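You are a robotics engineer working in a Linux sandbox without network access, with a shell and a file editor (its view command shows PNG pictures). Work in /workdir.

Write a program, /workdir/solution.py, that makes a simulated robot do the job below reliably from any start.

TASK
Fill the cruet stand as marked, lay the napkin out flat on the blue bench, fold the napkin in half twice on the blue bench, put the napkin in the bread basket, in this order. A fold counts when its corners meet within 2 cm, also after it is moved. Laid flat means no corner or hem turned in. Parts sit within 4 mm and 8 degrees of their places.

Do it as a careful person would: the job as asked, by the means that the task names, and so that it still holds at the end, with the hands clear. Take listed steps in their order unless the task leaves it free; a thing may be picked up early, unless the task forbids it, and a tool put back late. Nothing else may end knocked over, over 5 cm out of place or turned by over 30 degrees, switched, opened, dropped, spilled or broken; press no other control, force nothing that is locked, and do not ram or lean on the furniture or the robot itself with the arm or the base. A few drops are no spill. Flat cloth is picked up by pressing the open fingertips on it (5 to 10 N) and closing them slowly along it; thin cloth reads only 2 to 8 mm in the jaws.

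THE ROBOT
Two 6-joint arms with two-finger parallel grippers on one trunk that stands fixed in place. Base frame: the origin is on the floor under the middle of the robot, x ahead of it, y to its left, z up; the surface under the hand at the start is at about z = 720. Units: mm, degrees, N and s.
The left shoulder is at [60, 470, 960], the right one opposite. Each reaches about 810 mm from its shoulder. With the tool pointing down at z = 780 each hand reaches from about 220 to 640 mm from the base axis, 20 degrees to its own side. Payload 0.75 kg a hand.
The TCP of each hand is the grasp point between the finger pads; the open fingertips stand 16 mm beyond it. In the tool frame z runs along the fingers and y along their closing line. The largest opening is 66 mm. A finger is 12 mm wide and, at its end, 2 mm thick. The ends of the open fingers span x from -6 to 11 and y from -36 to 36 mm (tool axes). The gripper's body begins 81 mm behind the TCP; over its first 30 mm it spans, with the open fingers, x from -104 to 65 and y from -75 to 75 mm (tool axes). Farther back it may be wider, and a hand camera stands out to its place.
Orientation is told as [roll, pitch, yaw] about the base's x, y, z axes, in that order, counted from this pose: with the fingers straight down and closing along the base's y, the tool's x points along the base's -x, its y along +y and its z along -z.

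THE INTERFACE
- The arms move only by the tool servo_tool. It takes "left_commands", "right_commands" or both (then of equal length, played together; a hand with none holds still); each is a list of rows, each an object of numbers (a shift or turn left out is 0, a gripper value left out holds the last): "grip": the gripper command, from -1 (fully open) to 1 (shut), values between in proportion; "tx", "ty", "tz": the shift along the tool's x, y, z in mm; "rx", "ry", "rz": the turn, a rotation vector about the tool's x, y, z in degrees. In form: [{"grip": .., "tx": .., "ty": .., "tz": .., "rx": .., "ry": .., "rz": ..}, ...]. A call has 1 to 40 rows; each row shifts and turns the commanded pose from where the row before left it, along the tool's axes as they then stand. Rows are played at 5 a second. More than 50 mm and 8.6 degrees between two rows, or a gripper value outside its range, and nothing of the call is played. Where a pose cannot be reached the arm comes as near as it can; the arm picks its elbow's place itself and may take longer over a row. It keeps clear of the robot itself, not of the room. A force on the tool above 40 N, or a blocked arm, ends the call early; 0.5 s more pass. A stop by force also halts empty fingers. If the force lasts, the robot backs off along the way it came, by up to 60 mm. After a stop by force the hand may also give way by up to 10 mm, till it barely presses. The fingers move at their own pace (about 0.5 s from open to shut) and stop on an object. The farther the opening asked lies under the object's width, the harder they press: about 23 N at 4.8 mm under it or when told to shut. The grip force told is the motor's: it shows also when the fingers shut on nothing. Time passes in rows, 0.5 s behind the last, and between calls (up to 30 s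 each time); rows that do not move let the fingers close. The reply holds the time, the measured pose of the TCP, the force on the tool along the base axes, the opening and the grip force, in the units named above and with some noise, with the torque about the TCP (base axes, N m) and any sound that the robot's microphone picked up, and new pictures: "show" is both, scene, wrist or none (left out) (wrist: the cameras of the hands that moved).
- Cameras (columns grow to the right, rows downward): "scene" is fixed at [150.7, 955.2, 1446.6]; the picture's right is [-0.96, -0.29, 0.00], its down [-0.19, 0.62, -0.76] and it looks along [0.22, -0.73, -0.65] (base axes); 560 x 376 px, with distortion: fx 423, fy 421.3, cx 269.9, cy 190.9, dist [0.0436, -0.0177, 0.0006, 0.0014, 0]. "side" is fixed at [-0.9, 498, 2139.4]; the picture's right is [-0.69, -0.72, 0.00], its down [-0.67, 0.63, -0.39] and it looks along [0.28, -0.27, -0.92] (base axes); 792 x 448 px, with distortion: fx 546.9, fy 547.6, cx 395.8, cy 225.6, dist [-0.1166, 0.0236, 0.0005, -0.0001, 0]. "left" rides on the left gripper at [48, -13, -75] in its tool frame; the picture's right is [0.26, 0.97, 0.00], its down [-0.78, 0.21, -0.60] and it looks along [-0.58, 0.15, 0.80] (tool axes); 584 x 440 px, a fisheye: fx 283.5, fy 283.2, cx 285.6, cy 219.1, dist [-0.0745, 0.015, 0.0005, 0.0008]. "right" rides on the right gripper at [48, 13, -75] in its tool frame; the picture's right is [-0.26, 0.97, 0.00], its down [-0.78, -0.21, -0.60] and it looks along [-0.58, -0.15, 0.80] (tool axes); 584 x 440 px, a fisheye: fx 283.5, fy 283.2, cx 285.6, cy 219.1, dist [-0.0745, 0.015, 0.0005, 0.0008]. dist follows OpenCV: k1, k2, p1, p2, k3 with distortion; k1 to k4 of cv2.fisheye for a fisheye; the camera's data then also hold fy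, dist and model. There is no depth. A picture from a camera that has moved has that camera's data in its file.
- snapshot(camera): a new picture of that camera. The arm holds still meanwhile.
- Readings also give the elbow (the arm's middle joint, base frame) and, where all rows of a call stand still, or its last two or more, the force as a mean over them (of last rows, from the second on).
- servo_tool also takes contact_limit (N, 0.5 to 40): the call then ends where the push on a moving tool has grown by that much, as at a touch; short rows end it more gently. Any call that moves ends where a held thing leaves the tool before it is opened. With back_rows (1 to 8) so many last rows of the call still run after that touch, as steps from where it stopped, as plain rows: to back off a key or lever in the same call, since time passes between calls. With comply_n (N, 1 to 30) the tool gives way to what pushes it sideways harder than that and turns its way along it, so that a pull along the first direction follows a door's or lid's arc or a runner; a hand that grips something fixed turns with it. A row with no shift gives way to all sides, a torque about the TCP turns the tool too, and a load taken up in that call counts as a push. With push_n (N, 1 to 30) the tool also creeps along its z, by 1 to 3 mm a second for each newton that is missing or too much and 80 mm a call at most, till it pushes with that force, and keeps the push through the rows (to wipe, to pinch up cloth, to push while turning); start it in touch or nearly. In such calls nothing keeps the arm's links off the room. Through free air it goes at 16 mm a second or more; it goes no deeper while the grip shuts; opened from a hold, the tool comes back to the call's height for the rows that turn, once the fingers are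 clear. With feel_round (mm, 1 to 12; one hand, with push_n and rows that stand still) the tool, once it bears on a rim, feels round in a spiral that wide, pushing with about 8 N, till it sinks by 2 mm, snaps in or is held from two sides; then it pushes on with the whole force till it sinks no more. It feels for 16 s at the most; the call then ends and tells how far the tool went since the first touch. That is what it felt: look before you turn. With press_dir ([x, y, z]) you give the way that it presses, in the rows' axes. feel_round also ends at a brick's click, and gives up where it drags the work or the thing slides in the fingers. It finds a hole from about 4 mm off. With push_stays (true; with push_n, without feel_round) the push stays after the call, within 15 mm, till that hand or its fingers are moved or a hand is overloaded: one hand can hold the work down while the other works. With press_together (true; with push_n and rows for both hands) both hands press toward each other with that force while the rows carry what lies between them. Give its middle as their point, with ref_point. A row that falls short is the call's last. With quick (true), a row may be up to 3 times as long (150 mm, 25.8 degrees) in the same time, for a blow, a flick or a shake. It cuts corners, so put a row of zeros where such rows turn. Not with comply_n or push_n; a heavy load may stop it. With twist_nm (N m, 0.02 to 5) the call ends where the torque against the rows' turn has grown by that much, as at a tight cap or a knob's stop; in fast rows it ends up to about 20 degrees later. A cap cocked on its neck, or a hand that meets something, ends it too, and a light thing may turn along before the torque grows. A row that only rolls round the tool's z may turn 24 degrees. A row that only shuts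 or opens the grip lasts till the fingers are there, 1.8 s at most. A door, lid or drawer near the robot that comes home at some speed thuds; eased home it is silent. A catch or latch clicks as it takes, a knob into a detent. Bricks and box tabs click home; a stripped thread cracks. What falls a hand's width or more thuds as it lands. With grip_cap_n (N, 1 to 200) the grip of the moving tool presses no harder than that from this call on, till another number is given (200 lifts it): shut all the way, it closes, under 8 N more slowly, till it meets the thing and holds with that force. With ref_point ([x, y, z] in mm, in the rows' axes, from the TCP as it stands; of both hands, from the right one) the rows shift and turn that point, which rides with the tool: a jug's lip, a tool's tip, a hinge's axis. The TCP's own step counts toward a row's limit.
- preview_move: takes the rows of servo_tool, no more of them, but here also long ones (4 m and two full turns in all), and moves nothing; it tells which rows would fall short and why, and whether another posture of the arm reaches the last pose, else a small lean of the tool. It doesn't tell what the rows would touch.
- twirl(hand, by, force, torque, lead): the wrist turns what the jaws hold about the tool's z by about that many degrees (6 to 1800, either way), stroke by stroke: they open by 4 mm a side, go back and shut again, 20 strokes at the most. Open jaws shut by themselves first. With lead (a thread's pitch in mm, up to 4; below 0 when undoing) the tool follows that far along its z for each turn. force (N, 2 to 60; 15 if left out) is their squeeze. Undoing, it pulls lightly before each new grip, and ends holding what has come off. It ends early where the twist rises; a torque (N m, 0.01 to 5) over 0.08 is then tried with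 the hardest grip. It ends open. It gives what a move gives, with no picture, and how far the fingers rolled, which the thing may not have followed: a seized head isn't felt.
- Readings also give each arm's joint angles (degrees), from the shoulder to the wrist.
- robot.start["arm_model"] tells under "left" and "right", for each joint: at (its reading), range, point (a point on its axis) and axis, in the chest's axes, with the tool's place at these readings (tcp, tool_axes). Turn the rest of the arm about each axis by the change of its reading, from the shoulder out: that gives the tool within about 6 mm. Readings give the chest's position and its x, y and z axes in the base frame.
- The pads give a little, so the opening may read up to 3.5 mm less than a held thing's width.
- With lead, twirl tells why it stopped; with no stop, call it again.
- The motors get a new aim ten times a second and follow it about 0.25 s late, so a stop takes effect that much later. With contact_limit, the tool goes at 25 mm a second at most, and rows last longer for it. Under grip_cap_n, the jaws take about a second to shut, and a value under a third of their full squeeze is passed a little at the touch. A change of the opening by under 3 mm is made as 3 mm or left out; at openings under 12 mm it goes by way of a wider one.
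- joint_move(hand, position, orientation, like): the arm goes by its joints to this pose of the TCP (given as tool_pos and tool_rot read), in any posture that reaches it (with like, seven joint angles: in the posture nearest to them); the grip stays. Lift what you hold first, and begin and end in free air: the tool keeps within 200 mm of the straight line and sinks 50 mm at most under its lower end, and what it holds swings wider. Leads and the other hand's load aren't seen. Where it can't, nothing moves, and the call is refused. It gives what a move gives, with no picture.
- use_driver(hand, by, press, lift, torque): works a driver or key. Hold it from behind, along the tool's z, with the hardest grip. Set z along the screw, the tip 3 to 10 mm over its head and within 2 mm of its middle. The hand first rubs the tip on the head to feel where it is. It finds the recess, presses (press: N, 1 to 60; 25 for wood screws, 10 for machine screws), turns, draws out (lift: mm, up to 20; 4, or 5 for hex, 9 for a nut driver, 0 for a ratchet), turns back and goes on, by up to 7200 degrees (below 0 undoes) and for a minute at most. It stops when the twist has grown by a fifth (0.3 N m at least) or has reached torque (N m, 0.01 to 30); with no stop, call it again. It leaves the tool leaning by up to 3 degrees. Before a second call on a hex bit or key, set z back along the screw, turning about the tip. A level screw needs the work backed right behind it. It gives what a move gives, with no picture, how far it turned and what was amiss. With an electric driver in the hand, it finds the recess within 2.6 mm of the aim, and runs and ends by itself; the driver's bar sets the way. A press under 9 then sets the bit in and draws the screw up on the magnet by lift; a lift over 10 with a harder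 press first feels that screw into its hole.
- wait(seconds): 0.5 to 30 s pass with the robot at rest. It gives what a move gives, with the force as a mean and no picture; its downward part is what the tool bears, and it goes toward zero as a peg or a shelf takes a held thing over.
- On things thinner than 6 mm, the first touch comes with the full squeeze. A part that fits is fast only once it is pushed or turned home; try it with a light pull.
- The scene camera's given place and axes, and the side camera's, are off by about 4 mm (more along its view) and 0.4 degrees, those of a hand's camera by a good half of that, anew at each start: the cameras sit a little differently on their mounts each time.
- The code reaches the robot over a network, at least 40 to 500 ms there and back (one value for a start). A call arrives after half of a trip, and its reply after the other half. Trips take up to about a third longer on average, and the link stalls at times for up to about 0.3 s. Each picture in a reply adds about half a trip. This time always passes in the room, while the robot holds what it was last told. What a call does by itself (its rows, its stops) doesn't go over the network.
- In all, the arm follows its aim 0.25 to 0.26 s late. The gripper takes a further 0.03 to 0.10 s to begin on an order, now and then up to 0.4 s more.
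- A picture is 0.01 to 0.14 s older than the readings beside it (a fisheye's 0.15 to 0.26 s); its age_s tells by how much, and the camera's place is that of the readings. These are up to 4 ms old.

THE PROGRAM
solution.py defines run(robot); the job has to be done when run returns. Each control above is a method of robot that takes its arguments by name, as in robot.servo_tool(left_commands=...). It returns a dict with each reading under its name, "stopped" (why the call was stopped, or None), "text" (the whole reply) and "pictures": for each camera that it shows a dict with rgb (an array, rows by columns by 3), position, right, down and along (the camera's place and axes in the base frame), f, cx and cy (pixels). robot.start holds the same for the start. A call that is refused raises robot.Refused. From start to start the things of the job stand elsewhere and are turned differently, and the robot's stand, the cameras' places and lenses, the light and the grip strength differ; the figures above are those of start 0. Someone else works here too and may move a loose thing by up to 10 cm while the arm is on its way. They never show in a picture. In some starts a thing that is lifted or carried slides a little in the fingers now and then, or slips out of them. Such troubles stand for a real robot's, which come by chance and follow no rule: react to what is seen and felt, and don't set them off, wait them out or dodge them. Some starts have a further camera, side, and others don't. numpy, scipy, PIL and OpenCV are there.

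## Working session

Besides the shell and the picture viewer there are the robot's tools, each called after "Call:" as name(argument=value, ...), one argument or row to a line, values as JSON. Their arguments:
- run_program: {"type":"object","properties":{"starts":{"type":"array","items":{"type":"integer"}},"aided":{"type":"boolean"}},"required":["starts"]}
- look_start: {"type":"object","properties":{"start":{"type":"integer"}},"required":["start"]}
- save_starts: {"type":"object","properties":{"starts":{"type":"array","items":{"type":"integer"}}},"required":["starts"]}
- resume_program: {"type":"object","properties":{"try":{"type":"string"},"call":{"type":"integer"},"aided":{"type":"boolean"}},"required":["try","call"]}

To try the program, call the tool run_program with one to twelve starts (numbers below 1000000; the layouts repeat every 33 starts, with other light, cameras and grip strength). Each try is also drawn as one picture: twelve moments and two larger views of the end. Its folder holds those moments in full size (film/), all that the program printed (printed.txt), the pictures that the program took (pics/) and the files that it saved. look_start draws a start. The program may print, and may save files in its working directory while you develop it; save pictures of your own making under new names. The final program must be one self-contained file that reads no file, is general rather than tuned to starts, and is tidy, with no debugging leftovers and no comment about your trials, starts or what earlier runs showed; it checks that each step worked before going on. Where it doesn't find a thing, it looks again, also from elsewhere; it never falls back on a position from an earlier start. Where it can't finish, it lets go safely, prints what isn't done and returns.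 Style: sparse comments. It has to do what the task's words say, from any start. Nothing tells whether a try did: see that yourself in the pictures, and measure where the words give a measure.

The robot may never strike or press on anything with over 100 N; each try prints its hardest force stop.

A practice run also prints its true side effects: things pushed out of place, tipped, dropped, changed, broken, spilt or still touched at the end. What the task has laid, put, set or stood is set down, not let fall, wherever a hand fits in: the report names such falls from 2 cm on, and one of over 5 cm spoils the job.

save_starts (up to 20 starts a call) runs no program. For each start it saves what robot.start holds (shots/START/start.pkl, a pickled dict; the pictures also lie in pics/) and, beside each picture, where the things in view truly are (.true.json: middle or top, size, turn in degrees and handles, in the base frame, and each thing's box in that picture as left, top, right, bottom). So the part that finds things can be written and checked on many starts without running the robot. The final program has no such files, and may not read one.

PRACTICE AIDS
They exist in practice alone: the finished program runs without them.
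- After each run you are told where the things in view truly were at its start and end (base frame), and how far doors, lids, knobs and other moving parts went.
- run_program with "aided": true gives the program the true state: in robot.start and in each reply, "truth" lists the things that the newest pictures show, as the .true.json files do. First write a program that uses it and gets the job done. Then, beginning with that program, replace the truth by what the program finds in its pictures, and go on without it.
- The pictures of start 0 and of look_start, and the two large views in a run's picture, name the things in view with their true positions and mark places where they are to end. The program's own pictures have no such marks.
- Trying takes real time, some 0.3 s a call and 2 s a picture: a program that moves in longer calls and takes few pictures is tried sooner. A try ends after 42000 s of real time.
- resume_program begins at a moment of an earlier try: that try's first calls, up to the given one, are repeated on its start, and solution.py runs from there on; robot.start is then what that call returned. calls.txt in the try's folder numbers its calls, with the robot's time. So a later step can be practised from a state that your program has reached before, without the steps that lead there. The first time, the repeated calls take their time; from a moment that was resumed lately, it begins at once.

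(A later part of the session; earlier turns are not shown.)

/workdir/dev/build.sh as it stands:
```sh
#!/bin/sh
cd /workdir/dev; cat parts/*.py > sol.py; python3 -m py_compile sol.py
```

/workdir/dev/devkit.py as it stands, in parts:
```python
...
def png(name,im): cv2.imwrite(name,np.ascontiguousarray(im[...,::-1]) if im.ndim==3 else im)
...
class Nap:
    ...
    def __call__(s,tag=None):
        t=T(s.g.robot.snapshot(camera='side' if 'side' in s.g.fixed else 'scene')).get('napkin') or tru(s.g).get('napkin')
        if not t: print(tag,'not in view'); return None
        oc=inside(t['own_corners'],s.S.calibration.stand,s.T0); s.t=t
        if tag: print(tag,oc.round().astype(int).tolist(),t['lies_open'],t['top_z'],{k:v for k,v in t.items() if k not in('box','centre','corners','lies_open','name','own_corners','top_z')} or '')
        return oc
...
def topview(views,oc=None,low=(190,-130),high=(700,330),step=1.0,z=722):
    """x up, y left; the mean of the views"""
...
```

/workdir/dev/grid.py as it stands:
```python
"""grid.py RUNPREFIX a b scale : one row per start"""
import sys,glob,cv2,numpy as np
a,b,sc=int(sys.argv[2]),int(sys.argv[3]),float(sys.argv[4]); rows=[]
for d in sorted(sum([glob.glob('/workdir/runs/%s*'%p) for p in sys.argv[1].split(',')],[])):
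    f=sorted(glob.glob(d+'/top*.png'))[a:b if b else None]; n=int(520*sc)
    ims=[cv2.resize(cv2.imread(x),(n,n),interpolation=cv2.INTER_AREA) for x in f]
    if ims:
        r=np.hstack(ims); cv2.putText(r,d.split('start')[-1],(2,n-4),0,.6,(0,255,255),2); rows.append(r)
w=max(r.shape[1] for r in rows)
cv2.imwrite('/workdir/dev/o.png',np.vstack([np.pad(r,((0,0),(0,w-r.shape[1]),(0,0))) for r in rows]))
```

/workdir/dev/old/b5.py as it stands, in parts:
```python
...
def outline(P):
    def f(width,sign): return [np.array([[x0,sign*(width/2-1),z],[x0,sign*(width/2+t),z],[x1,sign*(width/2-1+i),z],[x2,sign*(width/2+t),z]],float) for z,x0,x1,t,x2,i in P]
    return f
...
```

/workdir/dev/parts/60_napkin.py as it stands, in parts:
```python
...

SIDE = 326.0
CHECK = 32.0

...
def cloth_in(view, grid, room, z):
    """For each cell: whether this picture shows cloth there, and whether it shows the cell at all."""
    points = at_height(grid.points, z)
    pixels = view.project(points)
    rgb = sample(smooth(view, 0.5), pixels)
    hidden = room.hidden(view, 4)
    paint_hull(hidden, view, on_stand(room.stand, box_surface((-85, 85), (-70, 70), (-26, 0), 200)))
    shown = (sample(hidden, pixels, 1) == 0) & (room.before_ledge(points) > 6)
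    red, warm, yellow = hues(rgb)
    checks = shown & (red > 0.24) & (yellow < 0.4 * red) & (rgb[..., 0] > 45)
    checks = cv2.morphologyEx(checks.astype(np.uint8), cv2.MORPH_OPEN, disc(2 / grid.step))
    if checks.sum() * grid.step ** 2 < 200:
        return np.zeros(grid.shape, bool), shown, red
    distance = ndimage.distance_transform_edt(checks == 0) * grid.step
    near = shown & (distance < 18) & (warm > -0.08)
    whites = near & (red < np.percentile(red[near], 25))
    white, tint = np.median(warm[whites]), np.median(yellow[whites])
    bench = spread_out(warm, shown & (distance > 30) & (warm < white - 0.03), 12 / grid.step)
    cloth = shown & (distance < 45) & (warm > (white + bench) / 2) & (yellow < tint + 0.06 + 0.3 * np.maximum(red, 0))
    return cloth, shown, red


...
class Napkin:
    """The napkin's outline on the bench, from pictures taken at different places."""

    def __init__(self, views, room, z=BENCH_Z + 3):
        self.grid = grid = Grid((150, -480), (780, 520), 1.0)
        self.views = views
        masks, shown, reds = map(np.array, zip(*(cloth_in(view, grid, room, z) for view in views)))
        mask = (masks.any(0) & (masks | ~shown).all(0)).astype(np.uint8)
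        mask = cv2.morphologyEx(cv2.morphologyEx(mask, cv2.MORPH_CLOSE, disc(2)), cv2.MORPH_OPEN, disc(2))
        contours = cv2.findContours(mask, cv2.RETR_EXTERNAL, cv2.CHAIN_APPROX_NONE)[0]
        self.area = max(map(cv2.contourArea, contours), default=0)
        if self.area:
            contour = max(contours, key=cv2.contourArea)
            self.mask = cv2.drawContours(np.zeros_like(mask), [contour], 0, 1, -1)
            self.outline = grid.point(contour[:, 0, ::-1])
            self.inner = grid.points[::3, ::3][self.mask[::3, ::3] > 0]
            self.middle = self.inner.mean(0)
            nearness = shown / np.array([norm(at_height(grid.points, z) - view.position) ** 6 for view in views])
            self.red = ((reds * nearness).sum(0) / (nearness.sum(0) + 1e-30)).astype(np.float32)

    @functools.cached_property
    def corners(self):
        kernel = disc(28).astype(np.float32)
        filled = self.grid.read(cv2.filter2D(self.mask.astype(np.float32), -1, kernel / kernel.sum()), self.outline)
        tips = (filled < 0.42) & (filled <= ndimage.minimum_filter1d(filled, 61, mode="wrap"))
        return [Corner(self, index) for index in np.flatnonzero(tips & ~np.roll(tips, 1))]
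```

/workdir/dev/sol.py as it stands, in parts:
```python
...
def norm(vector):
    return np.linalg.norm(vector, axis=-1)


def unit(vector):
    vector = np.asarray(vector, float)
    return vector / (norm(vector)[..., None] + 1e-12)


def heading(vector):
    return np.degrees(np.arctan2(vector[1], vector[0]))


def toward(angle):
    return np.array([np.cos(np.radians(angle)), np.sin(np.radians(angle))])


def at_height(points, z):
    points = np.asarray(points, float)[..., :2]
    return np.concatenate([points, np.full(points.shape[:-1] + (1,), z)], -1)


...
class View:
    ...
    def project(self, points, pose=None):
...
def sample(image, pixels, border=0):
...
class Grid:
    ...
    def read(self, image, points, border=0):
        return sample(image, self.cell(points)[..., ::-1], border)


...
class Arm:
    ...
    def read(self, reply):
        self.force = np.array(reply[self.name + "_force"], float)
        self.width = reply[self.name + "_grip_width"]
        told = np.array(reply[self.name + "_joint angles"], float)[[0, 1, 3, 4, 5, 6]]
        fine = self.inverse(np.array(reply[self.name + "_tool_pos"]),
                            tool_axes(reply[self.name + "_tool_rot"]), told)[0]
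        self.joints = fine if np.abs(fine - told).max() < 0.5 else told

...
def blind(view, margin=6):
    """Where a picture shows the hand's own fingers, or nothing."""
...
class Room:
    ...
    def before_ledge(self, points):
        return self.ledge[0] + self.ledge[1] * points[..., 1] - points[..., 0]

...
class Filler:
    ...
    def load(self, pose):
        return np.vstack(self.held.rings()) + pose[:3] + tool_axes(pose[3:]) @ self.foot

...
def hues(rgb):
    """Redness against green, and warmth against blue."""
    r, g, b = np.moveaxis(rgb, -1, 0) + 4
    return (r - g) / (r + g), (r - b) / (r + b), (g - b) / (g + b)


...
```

Call:
run_program(
  starts=[0,1,3,5,10,12],
  aided=true,
)

```text
start 0: the program ran to its end; ended at 712 s after 559 calls; force stops 0; side effects: none; picture: runs/056_start0/film.png
truly, at the start (base frame, mm): cruet stand middle [320.0, 361.0, 798.0], turned -67.0 degrees; oil flask middle [430.0, 620.0, 783.0], turned -153.0 degrees; vinegar flask middle [584.0, 507.0, 783.0], turned 114.0 degrees; salt shaker middle [603.0, 321.0, 752.0], turned -137.0 degrees; pepper shaker middle [499.0, 333.0, 752.0], turned 139.0 degrees; toothpick pot middle [489.0, 464.0, 753.0], turned 77.0 degrees; napkin middle [479.0, 103.0, 743.0], its own corners [[418.0, 142.0, 724.0], [473.0, 30.0, 730.0], [584.0, 75.0, 725.0], [467.0, 248.0, 722.0]], 25% lying open; blue bench top [440.0, 110.0, 720.0], turned -90.0 degrees; bread basket top [355.0, -210.0, 726.0], turned -90.0 degrees; bread basket middle [355.0, -210.0, 735.0], turned -90.0 degrees
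truly, at the end (base frame, mm): cruet stand middle [317.0, 359.0, 798.0], turned -66.0 degrees; oil flask middle [325.0, 409.0, 791.0], turned 145.0 degrees; vinegar flask middle [361.0, 331.0, 791.0], turned -169.0 degrees; salt shaker middle [262.0, 397.0, 760.0], turned 180.0 degrees; pepper shaker middle [307.0, 294.0, 760.0], turned 161.0 degrees; toothpick pot middle [283.0, 345.0, 761.0], turned 92.0 degrees; napkin middle [378.0, 21.0, 725.0], its own corners [[539.0, -91.0, 725.0], [536.0, 167.0, 721.0], [213.0, 157.0, 721.0], [224.0, -83.0, 739.0]], 73% lying open; blue bench top [440.0, 110.0, 720.0], turned -90.0 degrees; bread basket top [356.0, -209.0, 726.0], turned -91.0 degrees

start 1: the program ran to its end; ended at 896 s after 566 calls; force stops 0; side effects: none; picture: runs/056_start1/film.png
truly, at the start (base frame, mm): cruet stand middle [268.0, 304.0, 798.0], turned -81.0 degrees; oil flask middle [443.0, 280.0, 783.0], turned -5.0 degrees; vinegar flask middle [529.0, 405.0, 783.0], turned 166.0 degrees; salt shaker middle [552.0, 35.0, 752.0], turned 97.0 degrees; pepper shaker middle [424.0, 163.0, 752.0], turned -55.0 degrees; toothpick pot middle [415.0, 430.0, 753.0], turned -29.0 degrees; napkin middle [404.0, -35.0, 739.0], its own corners [[337.0, -41.0, 721.0], [445.0, -125.0, 722.0], [393.0, 58.0, 746.0], [335.0, 75.0, 721.0]], 20% lying open; blue bench top [440.0, -40.0, 720.0], turned -90.0 degrees; bread basket top [355.0, -360.0, 726.0], turned -90.0 degrees; bread basket middle [355.0, -360.0, 735.0], turned -90.0 degrees
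truly, at the end (base frame, mm): cruet stand middle [282.0, 310.0, 798.0], turned -82.0 degrees; oil flask middle [303.0, 357.0, 791.0], turned -35.0 degrees; vinegar flask middle [315.0, 271.0, 791.0], turned -126.0 degrees; salt shaker middle [240.0, 361.0, 760.0], turned 35.0 degrees; pepper shaker middle [254.0, 251.0, 760.0], turned 81.0 degrees; toothpick pot middle [247.0, 306.0, 761.0], turned 5.0 degrees; napkin middle [378.0, -3.0, 721.0], its own corners [[212.0, 154.0, 721.0], [218.0, -173.0, 728.0], [547.0, -160.0, 721.0], [535.0, 166.0, 724.0]], 97% lying open; blue bench top [440.0, -40.0, 720.0], turned -90.0 degrees; bread basket top [355.0, -360.0, 726.0], turned -90.0 degrees; bread basket middle [355.0, -360.0, 735.0], turned -90.0 degrees

start 3: the program ran to its end; ended at 925 s after 659 calls; force stops 0; side effects: none; picture: runs/056_start3/film.png
truly, at the start (base frame, mm): cruet stand middle [340.0, 410.0, 798.0], turned -90.0 degrees; oil flask middle [554.0, 319.0, 783.0], turned 97.0 degrees; vinegar flask middle [636.0, 497.0, 783.0], turned 106.0 degrees; salt shaker middle [333.0, 539.0, 752.0], turned 123.0 degrees; pepper shaker middle [520.0, 398.0, 752.0], turned -166.0 degrees; toothpick pot middle [446.0, 280.0, 753.0], turned 131.0 degrees; napkin middle [428.0, 91.0, 740.0], its own corners [[367.0, 78.0, 724.0], [413.0, -14.0, 723.0], [553.0, 151.0, 721.0], [368.0, 203.0, 721.0]], 24% lying open; blue bench top [490.0, 110.0, 720.0], turned -90.0 degrees; bread basket top [405.0, -210.0, 726.0], turned -90.0 degrees; bread basket middle [405.0, -210.0, 735.0], turned -90.0 degrees
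truly, at the end (base frame, mm): cruet stand middle [340.0, 410.0, 798.0], turned -90.0 degrees; oil flask middle [554.0, 319.0, 783.0], turned 97.0 degrees; vinegar flask middle [636.0, 497.0, 783.0], turned 106.0 degrees; salt shaker middle [333.0, 539.0, 752.0], turned 123.0 degrees; pepper shaker middle [520.0, 398.0, 752.0], turned -166.0 degrees; toothpick pot middle [446.0, 280.0, 753.0], turned 131.0 degrees; napkin middle [428.0, 91.0, 740.0], its own corners [[367.0, 78.0, 724.0], [413.0, -14.0, 723.0], [553.0, 151.0, 721.0], [368.0, 203.0, 721.0]], 24% lying open; blue bench top [490.0, 110.0, 720.0], turned -90.0 degrees; bread basket top [405.0, -210.0, 726.0], turned -90.0 degrees; leaflet middle [869.0, 150.0, 903.0], turned -90.0 degrees
not in the cruet stand: oil flask, vinegar flask, toothpick pot, salt shaker, pepper shaker

start 5: the program ran to its end; ended at 988 s after 761 calls; force stops 0; side effects: none; picture: runs/056_start5/film.png
truly, at the start (base frame, mm): cruet stand middle [336.0, 167.0, 798.0], turned -84.0 degrees; oil flask middle [653.0, 196.0, 783.0], turned -176.0 degrees; vinegar flask middle [507.0, 387.0, 783.0], turned 73.0 degrees; salt shaker middle [462.0, 142.0, 752.0], turned -18.0 degrees; pepper shaker middle [564.0, 266.0, 752.0], turned 106.0 degrees; toothpick pot middle [641.0, 96.0, 753.0], turned -138.0 degrees; napkin middle [446.0, -140.0, 739.0], its own corners [[396.0, -146.0, 728.0], [445.0, -239.0, 722.0], [448.0, -74.0, 751.0], [417.0, -22.0, 721.0]], 18% lying open; blue bench top [490.0, -90.0, 720.0], turned -90.0 degrees; bread basket top [405.0, -410.0, 726.0], turned -90.0 degrees; red tape gun middle [469.0, 984.0, 749.0], turned 10.0 degrees; bread basket middle [405.0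, -410.0, 735.0], turned -90.0 degrees
truly, at the end (base frame, mm): cruet stand middle [337.0, 171.0, 798.0], turned -83.0 degrees; oil flask middle [360.0, 217.0, 791.0], turned 145.0 degrees; vinegar flask middle [370.0, 132.0, 791.0], turned 143.0 degrees; salt shaker middle [295.0, 222.0, 760.0], turned 16.0 degrees; pepper shaker middle [307.0, 111.0, 760.0], turned 110.0 degrees; toothpick pot middle [301.0, 167.0, 761.0], turned -132.0 degrees; napkin middle [474.0, -7.0, 723.0], its own corners [[627.0, 166.0, 724.0], [366.0, 89.0, 726.0], [312.0, -166.0, 721.0], [635.0, -164.0, 723.0]], 86% lying open; blue bench top [490.0, -90.0, 720.0], turned -90.0 degrees; bread basket top [405.0, -410.0, 726.0], turned -90.0 degrees; bread basket middle [405.0, -410.0, 735.0], turned -90.0 degrees

start 10: the program ran to its end; ended at 1106 s after 759 calls; force stops 0; side effects: none; picture: runs/056_start10/film.png
truly, at the start (base frame, mm): cruet stand middle [307.0, 409.0, 798.0], turned -68.0 degrees; oil flask middle [453.0, 324.0, 783.0], turned -81.0 degrees; vinegar flask middle [499.0, 441.0, 783.0], turned -100.0 degrees; salt shaker middle [389.0, 551.0, 752.0], turned -159.0 degrees; pepper shaker middle [645.0, 436.0, 752.0], turned 19.0 degrees; toothpick pot middle [522.0, 370.0, 753.0], turned 11.0 degrees; napkin middle [316.0, 155.0, 739.0], its own corners [[247.0, 160.0, 726.0], [321.0, 50.0, 723.0], [373.0, 229.0, 736.0], [283.0, 252.0, 722.0]], 24% lying open; blue bench top [440.0, 160.0, 720.0], turned -90.0 degrees; bread basket top [355.0, -160.0, 726.0], turned -90.0 degrees; bread basket middle [355.0, -160.0, 735.0], turned -90.0 degrees
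truly, at the end (base frame, mm): cruet stand middle [305.0, 408.0, 798.0], turned -69.0 degrees; oil flask middle [315.0, 458.0, 791.0], turned -104.0 degrees; vinegar flask middle [521.0, 519.0, 783.0], turned -88.0 degrees; salt shaker middle [389.0, 551.0, 752.0], turned -159.0 degrees; pepper shaker middle [645.0, 436.0, 752.0], turned 19.0 degrees; toothpick pot middle [522.0, 370.0, 753.0], turned 11.0 degrees; napkin middle [316.0, 155.0, 739.0], its own corners [[247.0, 160.0, 726.0], [321.0, 50.0, 723.0], [373.0, 229.0, 736.0], [283.0, 252.0, 722.0]], 24% lying open; blue bench top [440.0, 160.0, 720.0], turned -90.0 degrees; bread basket top [355.0, -160.0, 726.0], turned -90.0 degrees; leaflet middle [821.0, 219.0, 903.0], turned -91.0 degrees
not in the cruet stand: vinegar flask, toothpick pot, salt shaker, pepper shaker

start 12: the program ran to its end; ended at 823 s after 551 calls; force stops 0; side effects: none; picture: runs/056_start12/film.png
truly, at the start (base frame, mm): cruet stand middle [308.0, 309.0, 798.0], turned -75.0 degrees; oil flask middle [249.0, 477.0, 783.0], turned 97.0 degrees; vinegar flask middle [602.0, 421.0, 783.0], turned -34.0 degrees; salt shaker middle [604.0, 222.0, 752.0], turned -107.0 degrees; pepper shaker middle [479.0, 263.0, 752.0], turned 72.0 degrees; toothpick pot middle [319.0, 517.0, 753.0], turned -2.0 degrees; napkin middle [434.0, 63.0, 739.0], its own corners [[379.0, 53.0, 721.0], [442.0, -37.0, 723.0], [475.0, 126.0, 740.0], [381.0, 186.0, 721.0]], 25% lying open; blue bench top [440.0, 60.0, 720.0], turned -90.0 degrees; bread basket top [355.0, -260.0, 726.0], turned -90.0 degrees; bread basket middle [355.0, -260.0, 735.0], turned -90.0 degrees
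truly, at the end (base frame, mm): cruet stand middle [308.0, 309.0, 798.0], turned -75.0 degrees; oil flask middle [324.0, 358.0, 791.0], turned -79.0 degrees; vinegar flask middle [346.0, 273.0, 791.0], turned 38.0 degrees; salt shaker middle [259.0, 355.0, 760.0], turned -163.0 degrees; pepper shaker middle [286.0, 245.0, 760.0], turned 93.0 degrees; toothpick pot middle [273.0, 300.0, 761.0], turned 73.0 degrees; napkin middle [388.0, 5.0, 723.0], its own corners [[224.0, -130.0, 724.0], [540.0, -154.0, 721.0], [548.0, 169.0, 721.0], [221.0, 150.0, 726.0]], 87% lying open; blue bench top [440.0, 60.0, 720.0], turned -90.0 degrees; bread basket top [357.0, -257.0, 726.0], turned -90.0 degrees; bread basket middle [357.0, -257.0, 735.0], turned -90.0 degrees
```

```bash
cd /workdir; cd dev; python3 grid.py 056 0 0 0.42; for s in 3 10; do grep -v "^plan" ../runs/056_start$s/out.txt | cut -c1-110 | awk '{c[$1" "$2" "$3]++; if (c[$1" "$2" "$3]<3) print}' | head -24; echo; done
```

```text
check oil flask [-0.8  0.5  0. ]
check pepper shaker None
check oil flask [-0.2 -0.2  0. ]
check pepper shaker None

OFF right 73.0 [315.2 188.5 937.3 -32.3 -38.2 125.1] [ 1.8 -3.  -9.1  0.9  0.6 -0.4] 22
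check oil flask [-0.2  0.5  0. ]
width 48.6 [-0.1  1.3 -1.6  0.1 -0.1  0.1]
held 0.77 [-0.4  0.3  0.1]
place 19.6 [320.2 460.5 788.4   0.  -20.  -42.2]
aim 125 0.96
   well [0.  0.3 0.3]
aim 105 0.96
   well [-0.1  0.2  0.5]
off [ 1.2 -0.   5.6]
aim 106 0.98
   well [-0.2  0.1  0.4]
off [0.1 0.2 4.9]
in [-0.2 -0.1  0.9  0.2  0.1 -0.4]
down [-0.6 -0.1  0.4  0.2  0.1 -0.5]
check vinegar flask [8.2 2.1 0. ]
width 48.4 [ 0.2 -1.2  0.2 -0.2 -0.  -0.1]
held 0.44 [ 0.  -2.2  0. ]
place 10.2 [352.8 380.5 790.1   0.  -20.   73. ]
aim 131 0.91
   well [-0.5  0.1  0.6]
aim 122 0.84
   well [-0.6  0.1  0.8]
off [-0.4  0.4  4. ]
```

View /workdir/dev/o.png

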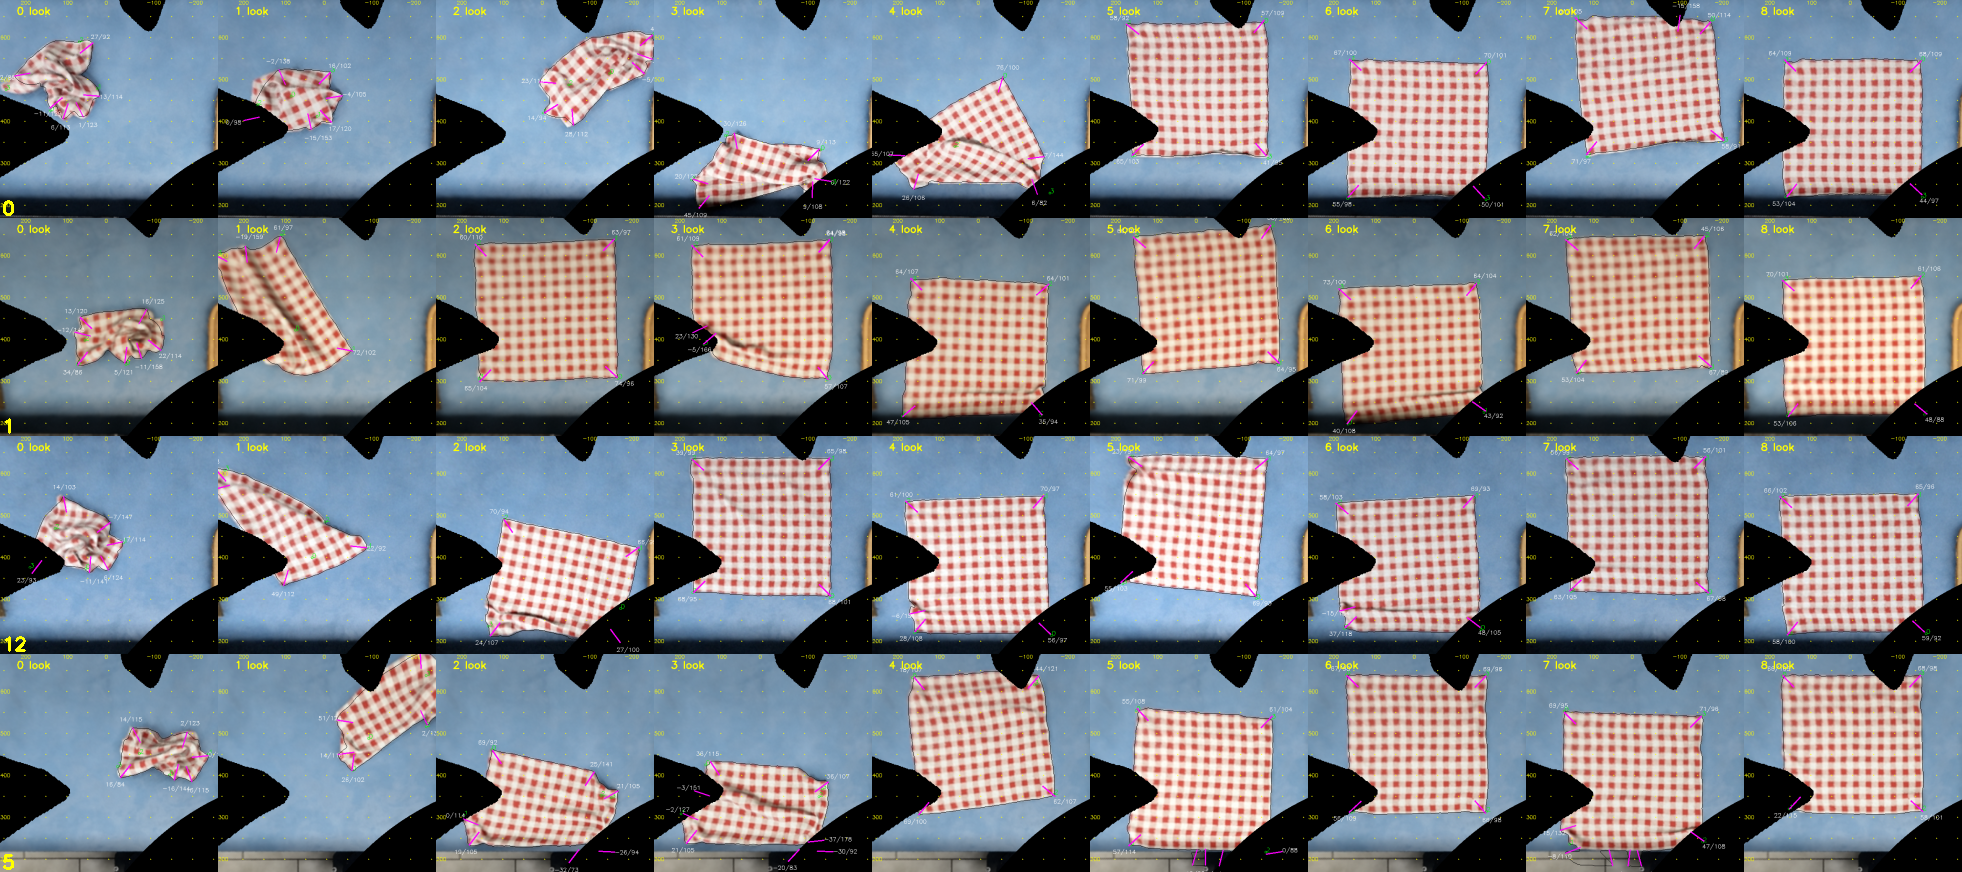

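```bash
cd /workdir/runs; for s in 0 1 12 5; do echo == $s; grep -E "^ *[0-9]+ pic|^spread|^trail|^span|^lost|^draw|^OFF" 056_start$s/out.txt | sed -e 's/np.float64//g; s/, /,/g' | awk '/pic/{printf "\n%s", $0; next} {printf " | %s", $0}' | sed -e 's/spread \[.*)\] \(-\?1\) /S\1 /' | cut -c1-215; echo; done
```

```text
== 0
 | OFF right 40.0 [321.7 134.3 976.5   0.  -39.8  86.3] [ 2.7 -8.1 -0.7 -0.4  0.3 -0.2] 29 | draw 11.6 [   0. -166.]
 323 pic0 look [[425,140,4],[478,27,10],[590,70,5],[476,245,2]] 0.25 top 69 shear {} | trail [587.  38.] 0.28 left | OFF left 349.7 [ 285.7 -138.3 1173.1  -33.6  -40.9  -24.3] [103.  135.6  -2.5  57.6  19.  -79.7] 7
 362 pic1 look [[460,85,1],[412,23,4],[440,165,1],[518,-10,1]] 0.24 top 60 shear {(1,0): [-48,-62,3]} | trail [517.  -9.] 0.16 right | OFF right 369.8 [486.9  14.7 798.2  -0.  -18.   44.5] [-8.5  0.5 -4.2  0.2  0.7 
 403 pic2 look [[514,-155,1],[420,4,1],[487,-57,1],[609,-260,1]] 0.32 top 42 shear {} | S-1 [(-30,-30,13),(0,0,-86)] | OFF left 420.0 [433.  -53.3 796.6  -2.9 -31.6   4. ] [-3.5 13.5 -5.3  0.4  0.2 -0.1] 7 | OFF lef
 448 pic3 look [[332,-138,1],[260,170,5],[366,89,1],[252,-166,1]] 0.34 top 37 shear {} | S-1 [(0,-42,-5),(0,0,-91)] | span 285.0 [2.1,2.1] | OFF left 496.3 [ 253.8  156.3  808.4    0.5  -11.7 -135.4] [ -0.1   1.8 -1
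 501 pic4 look [[505,-53,1],[318,216,8],[340,62,1],[229,-165,2]] 0.56 top 33 shear {} | S1 [(0,0,-41),(0,-6,-28)] | span 275.0 [2.1,1.7]
 548 pic5 look [[636,-156,1],[632,170,6],[317,158,1],[312,-165,1]] 0.93 top 15 shear ((1.9),325,319) | S-1 [(0,0,1),(0,0,4)] | span 261.0 [1.9,2.1] | OFF left 574.4 [ 619.3  136.8 1036.1   34.8   -1.7 -139.3] [-11.4
 595 pic6 look [[537,-167,2],[546,156,3],[216,165,1],[213,-165,1]] 0.96 top 14 shear ((0.2),327,327) | S1 [(0,0,-1),(0,0,-3)] | span 262.0 [2.1,2.1]
 635 pic7 look [[640,-182,2],[643,140,1],[315,114,1],[352,-213,1]] 0.92 top 24 shear ((2.4),325,309) | S-1 [(0,0,-7),(0,0,-7)] | span 266.0 [1.9,2.5]
 682 pic8 look [[544,-163,5],[543,162,1],[220,160,1],[219,-166,2]] 0.96 top 12 shear ((0.6),326,324) | draw 11.6 [ -1.  164.7]

== 1
 | draw 2.9 [17.5  0. ] | draw 2.7 [ 0.  38.1]
 441 pic0 look [[340,-41,1],[447,-126,2],[398,57,26],[340,75,1]] 0.2 top 58 shear {(3,2): [-58,18,-25]} | trail [339.  74.] 0.35 left
 491 pic1 look [[422,75,1],[373,-59,2],[649,109,1],[602,260,1]] 0.54 top 39 shear {} | S1 [(30,-36,60),(0,0,56)] | span 265.0 [1.9,1.9] | OFF left 524.0 [ 210.2  132.8 1038.2   -0.   -18.   -15. ] [-2.4 -4.3 -6.4  0
 549 pic2 look [[307,-175,1],[637,-166,4],[626,162,2],[307,156,4]] 0.98 top 14 shear ((-0.4),325,330) | S-1 [(0,0,-2),(0,0,-2)] | lost None [1.9,0.0]
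 587 pic3 look [[304,-154,1],[634,-160,4],[622,164,2],[388,140,2]] 0.88 top 28 shear ((-8.5),282,312) | S-1 [(0,-30,-84),(0,-18,-94)] | span 274.0 [1.8,1.9] | OFF left 619.7 [ 619.3  142.9 1036.1   34.7   -1.5 -139.
 645 pic4 look [[217,187,1],[219,-142,7],[528,-161,3],[540,163,5]] 0.95 top 16 shear ((-3.0),327,317) | S1 [(0,0,1),(0,0,5)] | span 265.0 [1.9,1.8]
 696 pic5 look [[319,134,1],[339,-190,6],[670,-173,1],[643,152,3]] 0.97 top 11 shear ((-1.2),326,328) | S-1 [(0,0,-2),(0,0,0)] | span 276.0 [1.8,1.9]
 757 pic6 look [[198,164,2],[226,-160,7],[533,-142,1],[521,184,3]] 0.94 top 14 shear ((-0.0),325,315) | S1 [(0,0,-3),(0,0,-5)] | span 268.0 [1.9,1.9]
 811 pic7 look [[318,137,2],[330,-182,5],[645,-169,1],[639,160,3]] 0.94 top 14 shear ((1.7),324,319) | S-1 [(0,0,-7),(0,0,-5)] | span 267.0 [1.9,1.9]
 865 pic8 look [[218,156,1],[220,-171,8],[549,-163,1],[541,163,4]] 0.97 top 9 shear ((0.6),327,326) | draw 3.0 [  0. -39.]

== 12
 | draw 3.1 [ 0.  38.5] | draw 11.6 [   0.  -116.5]
 371 pic0 look [[373,55,1],[435,-35,3],[469,128,20],[376,188,1]] 0.25 top 65 shear {} | trail [362. 183.] 0.24 left
 418 pic1 look [[399,35,7],[423,-99,1],[485,3,1],[608,243,1]] 0.43 top 33 shear {} | S-1 [(0,0,95),(0,-18,62)] | span 261.0 [2.4,2.0]
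 469 pic2 look [[278,-181,1],[418,-225,1],[491,97,1],[236,134,1]] 0.72 top 26 shear {} | S1 [(0,0,11),(0,0,10)] | span 277.0 [2.0,2.0]
 519 pic3 look [[304,-161,1],[632,-163,2],[633,168,1],[316,167,1]] 0.96 top 10 shear ((-1.0),323,330) | S-1 [(0,0,0),(0,0,-1)] | span 263.0 [2.0,2.0] | OFF left 547.5 [ 619.3  137.9 1036.1   34.8   -1.7 -139.3] [-30
 574 pic4 look [[214,-169,1],[542,-152,4],[531,177,1],[220,158,1]] 0.94 top 17 shear ((-3.0),320,328) | S1 [(0,0,-3),(0,0,-3)] | span 265.0 [1.7,2.0]
 621 pic5 look [[302,-137,2],[631,-164,3],[634,164,8],[337,181,5]] 0.93 top 25 shear ((0.6),314,324) | S-1 [(0,0,3),(0,0,6)] | span 276.0 [2.0,2.7]
 677 pic6 look [[228,-153,1],[543,-138,5],[527,188,3],[230,173,1]] 0.93 top 20 shear ((-1.7),306,326) | S1 [(0,0,-5),(0,0,-3)] | span 265.0 [2.0,2.0]
 722 pic7 look [[313,-175,2],[634,-169,4],[632,162,1],[319,152,6]] 0.96 top 14 shear ((-1.8),317,329) | S-1 [(0,0,1),(0,0,-4)] | span 264.0 [2.0,2.0]
 774 pic8 look [[218,-175,3],[545,-156,6],[542,170,1],[215,153,6]] 0.98 top 10 shear ((-2.8),328,327) | draw 11.6 [ -0.8 114.7] | draw 3.1 [  0.  -36.3]

== 5
 | OFF left 114.0 [655.9 196.1 797.    0.  -20.  -24.6] [ -2.5   1.3 -11.9  -0.1   1.    0. ] 8 | OFF left 259.9 [586.8 199.2 913.8   0.  -14.5 -27.3] [-1.6  0.7 10.   0.1  0.3  0.1] 28 | draw 3.0 [  0.  175.2]
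 597 pic0 look [[401,-145,8],[451,-238,2],[452,-73,31],[421,-21,1]] 0.18 top 61 shear {(3,2): [-31,52,-30]} | trail [395. -28.] 0.17 right | OFF right 625.0 [ 285.7  138.3 1173.1   33.6  -40.9   24.3] [-1.6 -6.3 20.
 646 pic1 look [[488,-100,1],[412,-62,3],[516,-237,10],[638,-237,5]] 0.37 top 41 shear {} | S-1 [(15,-30,-37),(0,-6,-70)] | span 279.0 [2.3,2.3]
 700 pic2 look [[461,126,9],[305,193,1],[352,-134,1],[347,-159,1]] 0.57 top 24 shear {(3,2): [-5,-25,0]} | S-1 [(15,0,101),(0,42,82)] | lost None [1.9,0.0]
 731 pic3 look [[425,136,1],[308,195,1],[349,-134,1],[368,-142,1]] 0.52 top 32 shear {(3,2): [19,-8,0]} | S1 [(15,0,12),(0,0,8)] | span 233.0 [1.3,1.9]
 775 pic4 look [[633,163,1],[307,146,1],[355,-175,1],[616,-128,1]] 0.91 top 14 shear ((-3.3),295,306) | S-1 [(0,0,-6),(0,0,-6)] | span 265.0 [1.7,1.9]
 823 pic5 look [[555,149,1],[234,161,2],[217,-160,1],[536,-174,1]] 0.95 top 12 shear ((-0.9),320,323) | S1 [(0,0,3),(0,0,-1)] | span 263.0 [1.7,1.9]
 865 pic6 look [[640,168,2],[312,155,1],[314,-166,2],[639,-163,5]] 0.97 top 10 shear ((-1.3),327,326) | S-1 [(0,0,2),(0,0,4)] | span 273.0 [1.7,1.5]
 913 pic7 look [[553,168,5],[236,155,1],[241,-162,1],[542,-160,3]] 0.94 top 16 shear ((-1.9),309,323) | S1 [(0,0,0),(0,0,0)] | span 263.0 [2.1,1.9]
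 959 pic8 look [[636,168,4],[320,152,3],[317,-166,1],[640,-161,3]] 0.97 top 13 shear ((-1.8),320,324) | draw 2.7 [   0.  -170.4]
```

```bash
cd /workdir/dev
python3 - <<'E'
p='parts/60_napkin.py'; s=open(p).read()
s=s.replace("(room.before_ledge(points) > 6)\n","(room.before_ledge(points) > 6) & (points[..., 0] > room.front + 3)\n")
s=s.replace("SIDE = 326.0\nCHECK = 32.0","SIDE = 329.0\nCHECK = SIDE / 10")
s+='''
    @functools.cached_property
    def frame(self):
        """The corners of the four straight lines that bound the outline best, counterclockwise."""
        box = cv2.boxPoints(cv2.minAreaRect(self.outline.astype(np.float32))).astype(float)
        box = box[np.argsort([heading(point - self.middle) for point in box])]
        for _ in range(3):
            lines = []
            for a, b in zip(box, np.roll(box, -1, 0)):
                along, across = (self.outline - a) @ unit(b - a), (self.outline - a) @ toward(heading(b - a) + 90)
                near = (np.abs(along - norm(b - a) / 2) < norm(b - a) / 2 - 15) & (np.abs(across) < 30)
                if near.sum() < 20:
                    return box
                *way, x, y = cv2.fitLine(self.outline[near].astype(np.float32), cv2.DIST_L2, 0, 0.01, 0.01).ravel()
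                lines.append([way[1], -way[0], way[0] * y - way[1] * x])
            meets = np.cross(np.roll(lines, 1, 0), lines)
            box = meets[:, :2] / meets[:, 2:]
        return box

    @property
    def sides(self):
        return norm(np.roll(self.frame, -1, 0) - self.frame)

    @property
    def shear(self):
        a, b, c, d = self.frame
        return np.degrees(np.arcsin(unit(b - a + c - d) @ unit(d - a + c - b)))

    @property
    def tip_gaps(self):
        return norm(self.outline[:, None] - self.frame).min(0)

    @property
    def dents(self):
        """How far the outline strays inside and outside its frame."""
        depths = [cv2.pointPolygonTest(self.frame.astype(np.float32), tuple(map(float, point)), True) for point in self.outline[::3]]
        return max(depths), -min(depths)
'''
open(p,'w').write(s)
E
./build.sh; cat > g1.py <<'E'
from devkit import *
import sys,time
for f in sorted(glob.glob('/workdir/runs/%s*/look*.pkl'%sys.argv[1])):
    d=pickle.load(open(f,'rb'))
    if d['t']['lies_open']<.9: continue
    N=Napkin(d['views'],d['room']); oc=d['oc'][:,:2]; o=norm(N.frame[:,None]-oc).argmin(1); oc=oc[o]
    a,b,c,e=oc; sh=np.degrees(np.arcsin(unit(b-a+c-e)@unit(e-a+c-b)))
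    print(f[22:-4].replace('/look','.'),d['t']['lies_open'],'%.3f'%(N.area/SIDE**2),N.sides.round().astype(int),norm(np.roll(oc,-1,0)-oc).round().astype(int),'sh %.1f %.1f'%(N.shear,sh),N.tip_gaps.round().astype(int),norm(oc-N.frame).round().astype(int),np.round(N.dents).astype(int),(oc-N.frame).mean(0).round())
E
time python3 g1.py 056
```

```text
t0.05 0.93 0.956 [316 334 313 325] [324 326 315 323] sh 0.2 1.9 [2 9 1 4] [11  8  1  1] [7 7] [-3.  1.]
t0.06 0.96 0.988 [316 333 328 333] [324 324 330 330] sh -1.0 0.2 [0 6 5 5] [9 6 3 4] [5 6] [-3. -0.]
t0.07 0.92 0.939 [288 331 328 332] [289 322 329 329] sh 1.7 2.4 [ 3 11 11  6] [ 8  8  8 10] [9 7] [-7. -2.]
t0.08 0.96 0.986 [322 330 324 333] [325 325 323 326] sh -0.7 0.6 [ 1 11  8  9] [7 5 4 9] [8 5] [-4. -3.]
t1.02 0.98 1.013 [330 336 328 331] [330 328 319 331] sh -0.3 0.4 [2 2 6 8] [2 2 7 9] [5 4] [ 1. -2.]
t1.04 0.95 0.997 [310 331 338 337] [309 325 325 329] sh -3.1 -3.0 [1 6 8 6] [9 7 9 7] [6 7] [-3.  1.]
t1.05 0.97 1.007 [327 336 329 330] [331 326 325 325] sh -1.7 -1.2 [4 9 3 4] [9 7 4 3] [7 4] [-2.  2.]
t1.06 0.94 0.984 [308 336 329 334] [308 325 323 326] sh -1.2 -0.0 [1 6 6 9] [ 1  6  5 11] [5 5] [ 0. -2.]
t1.07 0.94 0.986 [315 338 327 329] [315 329 322 319] sh 0.6 1.7 [0 7 6 8] [3 6 6 9] [7 3] [-2. -2.]
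t1.08 0.97 1.016 [329 336 325 336] [329 326 323 327] sh -0.0 0.6 [1 8 4 6] [2 6 4 7] [7 4] [-1. -1.]
t12.03 0.96 0.990 [330 330 322 328] [328 331 317 328] sh 1.2 1.0 [6 4 2 3] [3 5 4 3] [5 5] [-2.  0.]
t12.04 0.94 0.991 [331 334 316 331] [329 329 312 327] sh 2.5 3.0 [2 2 5 7] [3 5 7 5] [10  4] [-3. -4.]
t12.05 0.93 0.963 [334 323 303 333] [330 328 297 321] sh -1.6 -0.6 [ 2  5  4 11] [ 3  8 12 15] [16  7] [-7. -2.]
t12.06 0.93 0.971 [326 334 307 333] [315 326 296 326] sh 1.7 1.7 [10  2  6 11] [6 5 8 9] [10  3] [ 1. -3.]
t12.07 0.96 1.004 [333 336 321 331] [321 331 313 327] sh 1.7 1.8 [7 7 4 4] [3 9 8 2] [6 3] [-3. -0.]
t12.08 0.98 1.013 [331 332 326 336] [328 326 328 328] sh 1.8 2.8 [0 3 5 6] [ 5  8  6 11] [6 5] [-5. -4.]
t5.04 0.91 0.948 [300 319 334 333] [265 292 326 324] sh 0.4 3.3 [ 7 12 14  6] [ 8 35 12  6] [12  5] [-6.  1.]
t5.05 0.95 0.969 [306 323 332 338] [319 324 321 322] sh -0.9 0.9 [4 5 7 9] [15  4  8  9] [5 5] [-3.  2.]
t5.06 0.97 1.000 [324 332 332 329] [325 331 328 321] sh 1.0 1.3 [5 1 2 8] [4 4 1 7] [6 3] [3. 0.]
t5.07 0.94 0.963 [310 329 320 334] [301 328 317 317] sh 1.3 1.9 [ 8  1  3 16] [11  2  3 17] [13  6] [ 5. -4.]
t5.08 0.97 1.000 [330 335 327 327] [323 329 316 318] sh 2.0 1.8 [ 9  1  7 12] [10  4  4 11] [8 4] [ 5. -2.]
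real	0m6.905s
user	0m6.612s
sys	0m0.572s
```

```bash
cd /workdir/dev; cat > g2.py <<'E'
from devkit import *
import sys
rows=[]
for a in sys.argv[1:]:
    r,k=a.split('.'); d=pickle.load(open('/workdir/runs/%s/look%s.pkl'%(r,k),'rb')); N=Napkin(d['views'],d['room']); m=N.middle
    lo,hi=m-190,m+190; st=0.7; ims=[]
    for v in d['views']:
        im=topview([v],d['oc'],lo,hi,st); f=lambda p:np.round((hi-p)[::-1]/st-1).astype(np.int32)
        cv2.polylines(im,[np.array([f(p) for p in N.frame])],True,(0,0,0),1); ims.append(im[:540,:540])
    g=[cv2.cvtColor(i,cv2.COLOR_RGB2GRAY) for i in ims]; ims.append(np.dstack([g[0],g[1],g[1]]))
    rows.append(np.hstack(ims))
png('o.png',np.vstack(rows))
E
python3 g2.py 056_start0.06 056_start12.08
```

```text
(no output)
```

View /workdir/dev/o.png

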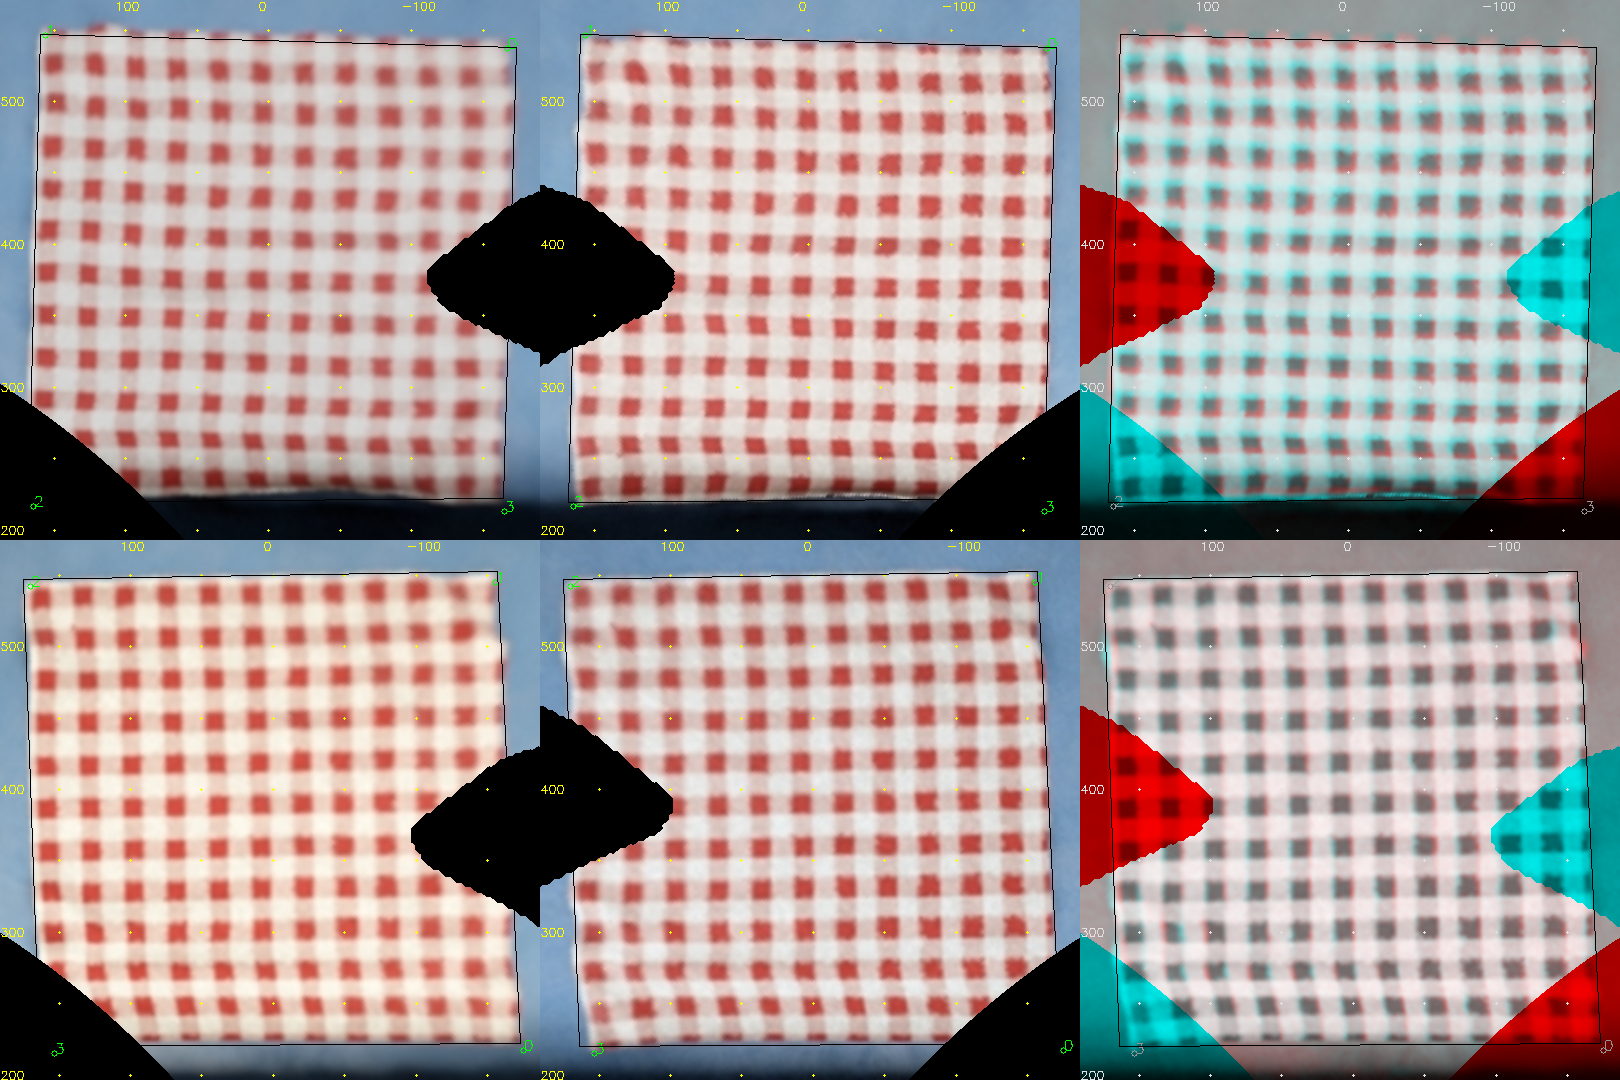

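```bash
cd /workdir/dev; cat > g3.py <<'E'
from devkit import *
ims=[]
for a in ['056_start1.02','056_start1.05','056_start12.03','056_start5.06','056_start0.05']:
    r,k=a.split('.'); d=pickle.load(open('/workdir/runs/%s/look%s.pkl'%(r,k),'rb')); oc=d['oc'][:,:2]
    t=np.arange(-15,346)/330; u,v=np.meshgrid(t,t,indexing='ij'); u,v=u[...,None],v[...,None]
    P=oc[0]*(1-u)*(1-v)+oc[1]*u*(1-v)+oc[2]*u*v+oc[3]*(1-u)*v
    vw=d['views'][0]; px=vw.project(at_height(P,722)); im=sample(vw.rgb,px); ok=sample(blind(vw),px,1)==0; ims.append(im)
    red=hues(im.astype(float))[0]; red=np.where(ok,red,np.nan)[25:-25,25:-25]; out=[]
    for ax in (1,0):
        p=np.nanmean(red,ax); p=p-p.mean(); x=np.arange(len(p))+10; Ts=np.arange(26,35,.05)
        z=np.array([(p*np.exp(2j*np.pi*x/T_)).sum() for T_ in Ts]); b=np.abs(z).argmax(); out+=[Ts[b],np.angle(z[b])/2/np.pi*Ts[b]]
    e1,e2=oc[1]-oc[0],oc[3]-oc[0]
    print(a,np.round(out,2).tolist(),np.sign(e1[0]*e2[1]-e1[1]*e2[0]))
png('o.png',np.hstack(ims))
E
python3 g3.py
```

```text
056_start1.02 [29.75, -6.18, 29.5, -1.81] 1.0
056_start1.05 [29.75, -3.88, 29.35, -1.88] 1.0
056_start12.03 [29.6, -2.19, 29.05, -2.05] 1.0
056_start5.06 [29.4, -1.43, 29.9, -5.46] 1.0
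056_start0.05 [29.6, -5.53, 29.85, -10.91] 1.0
```

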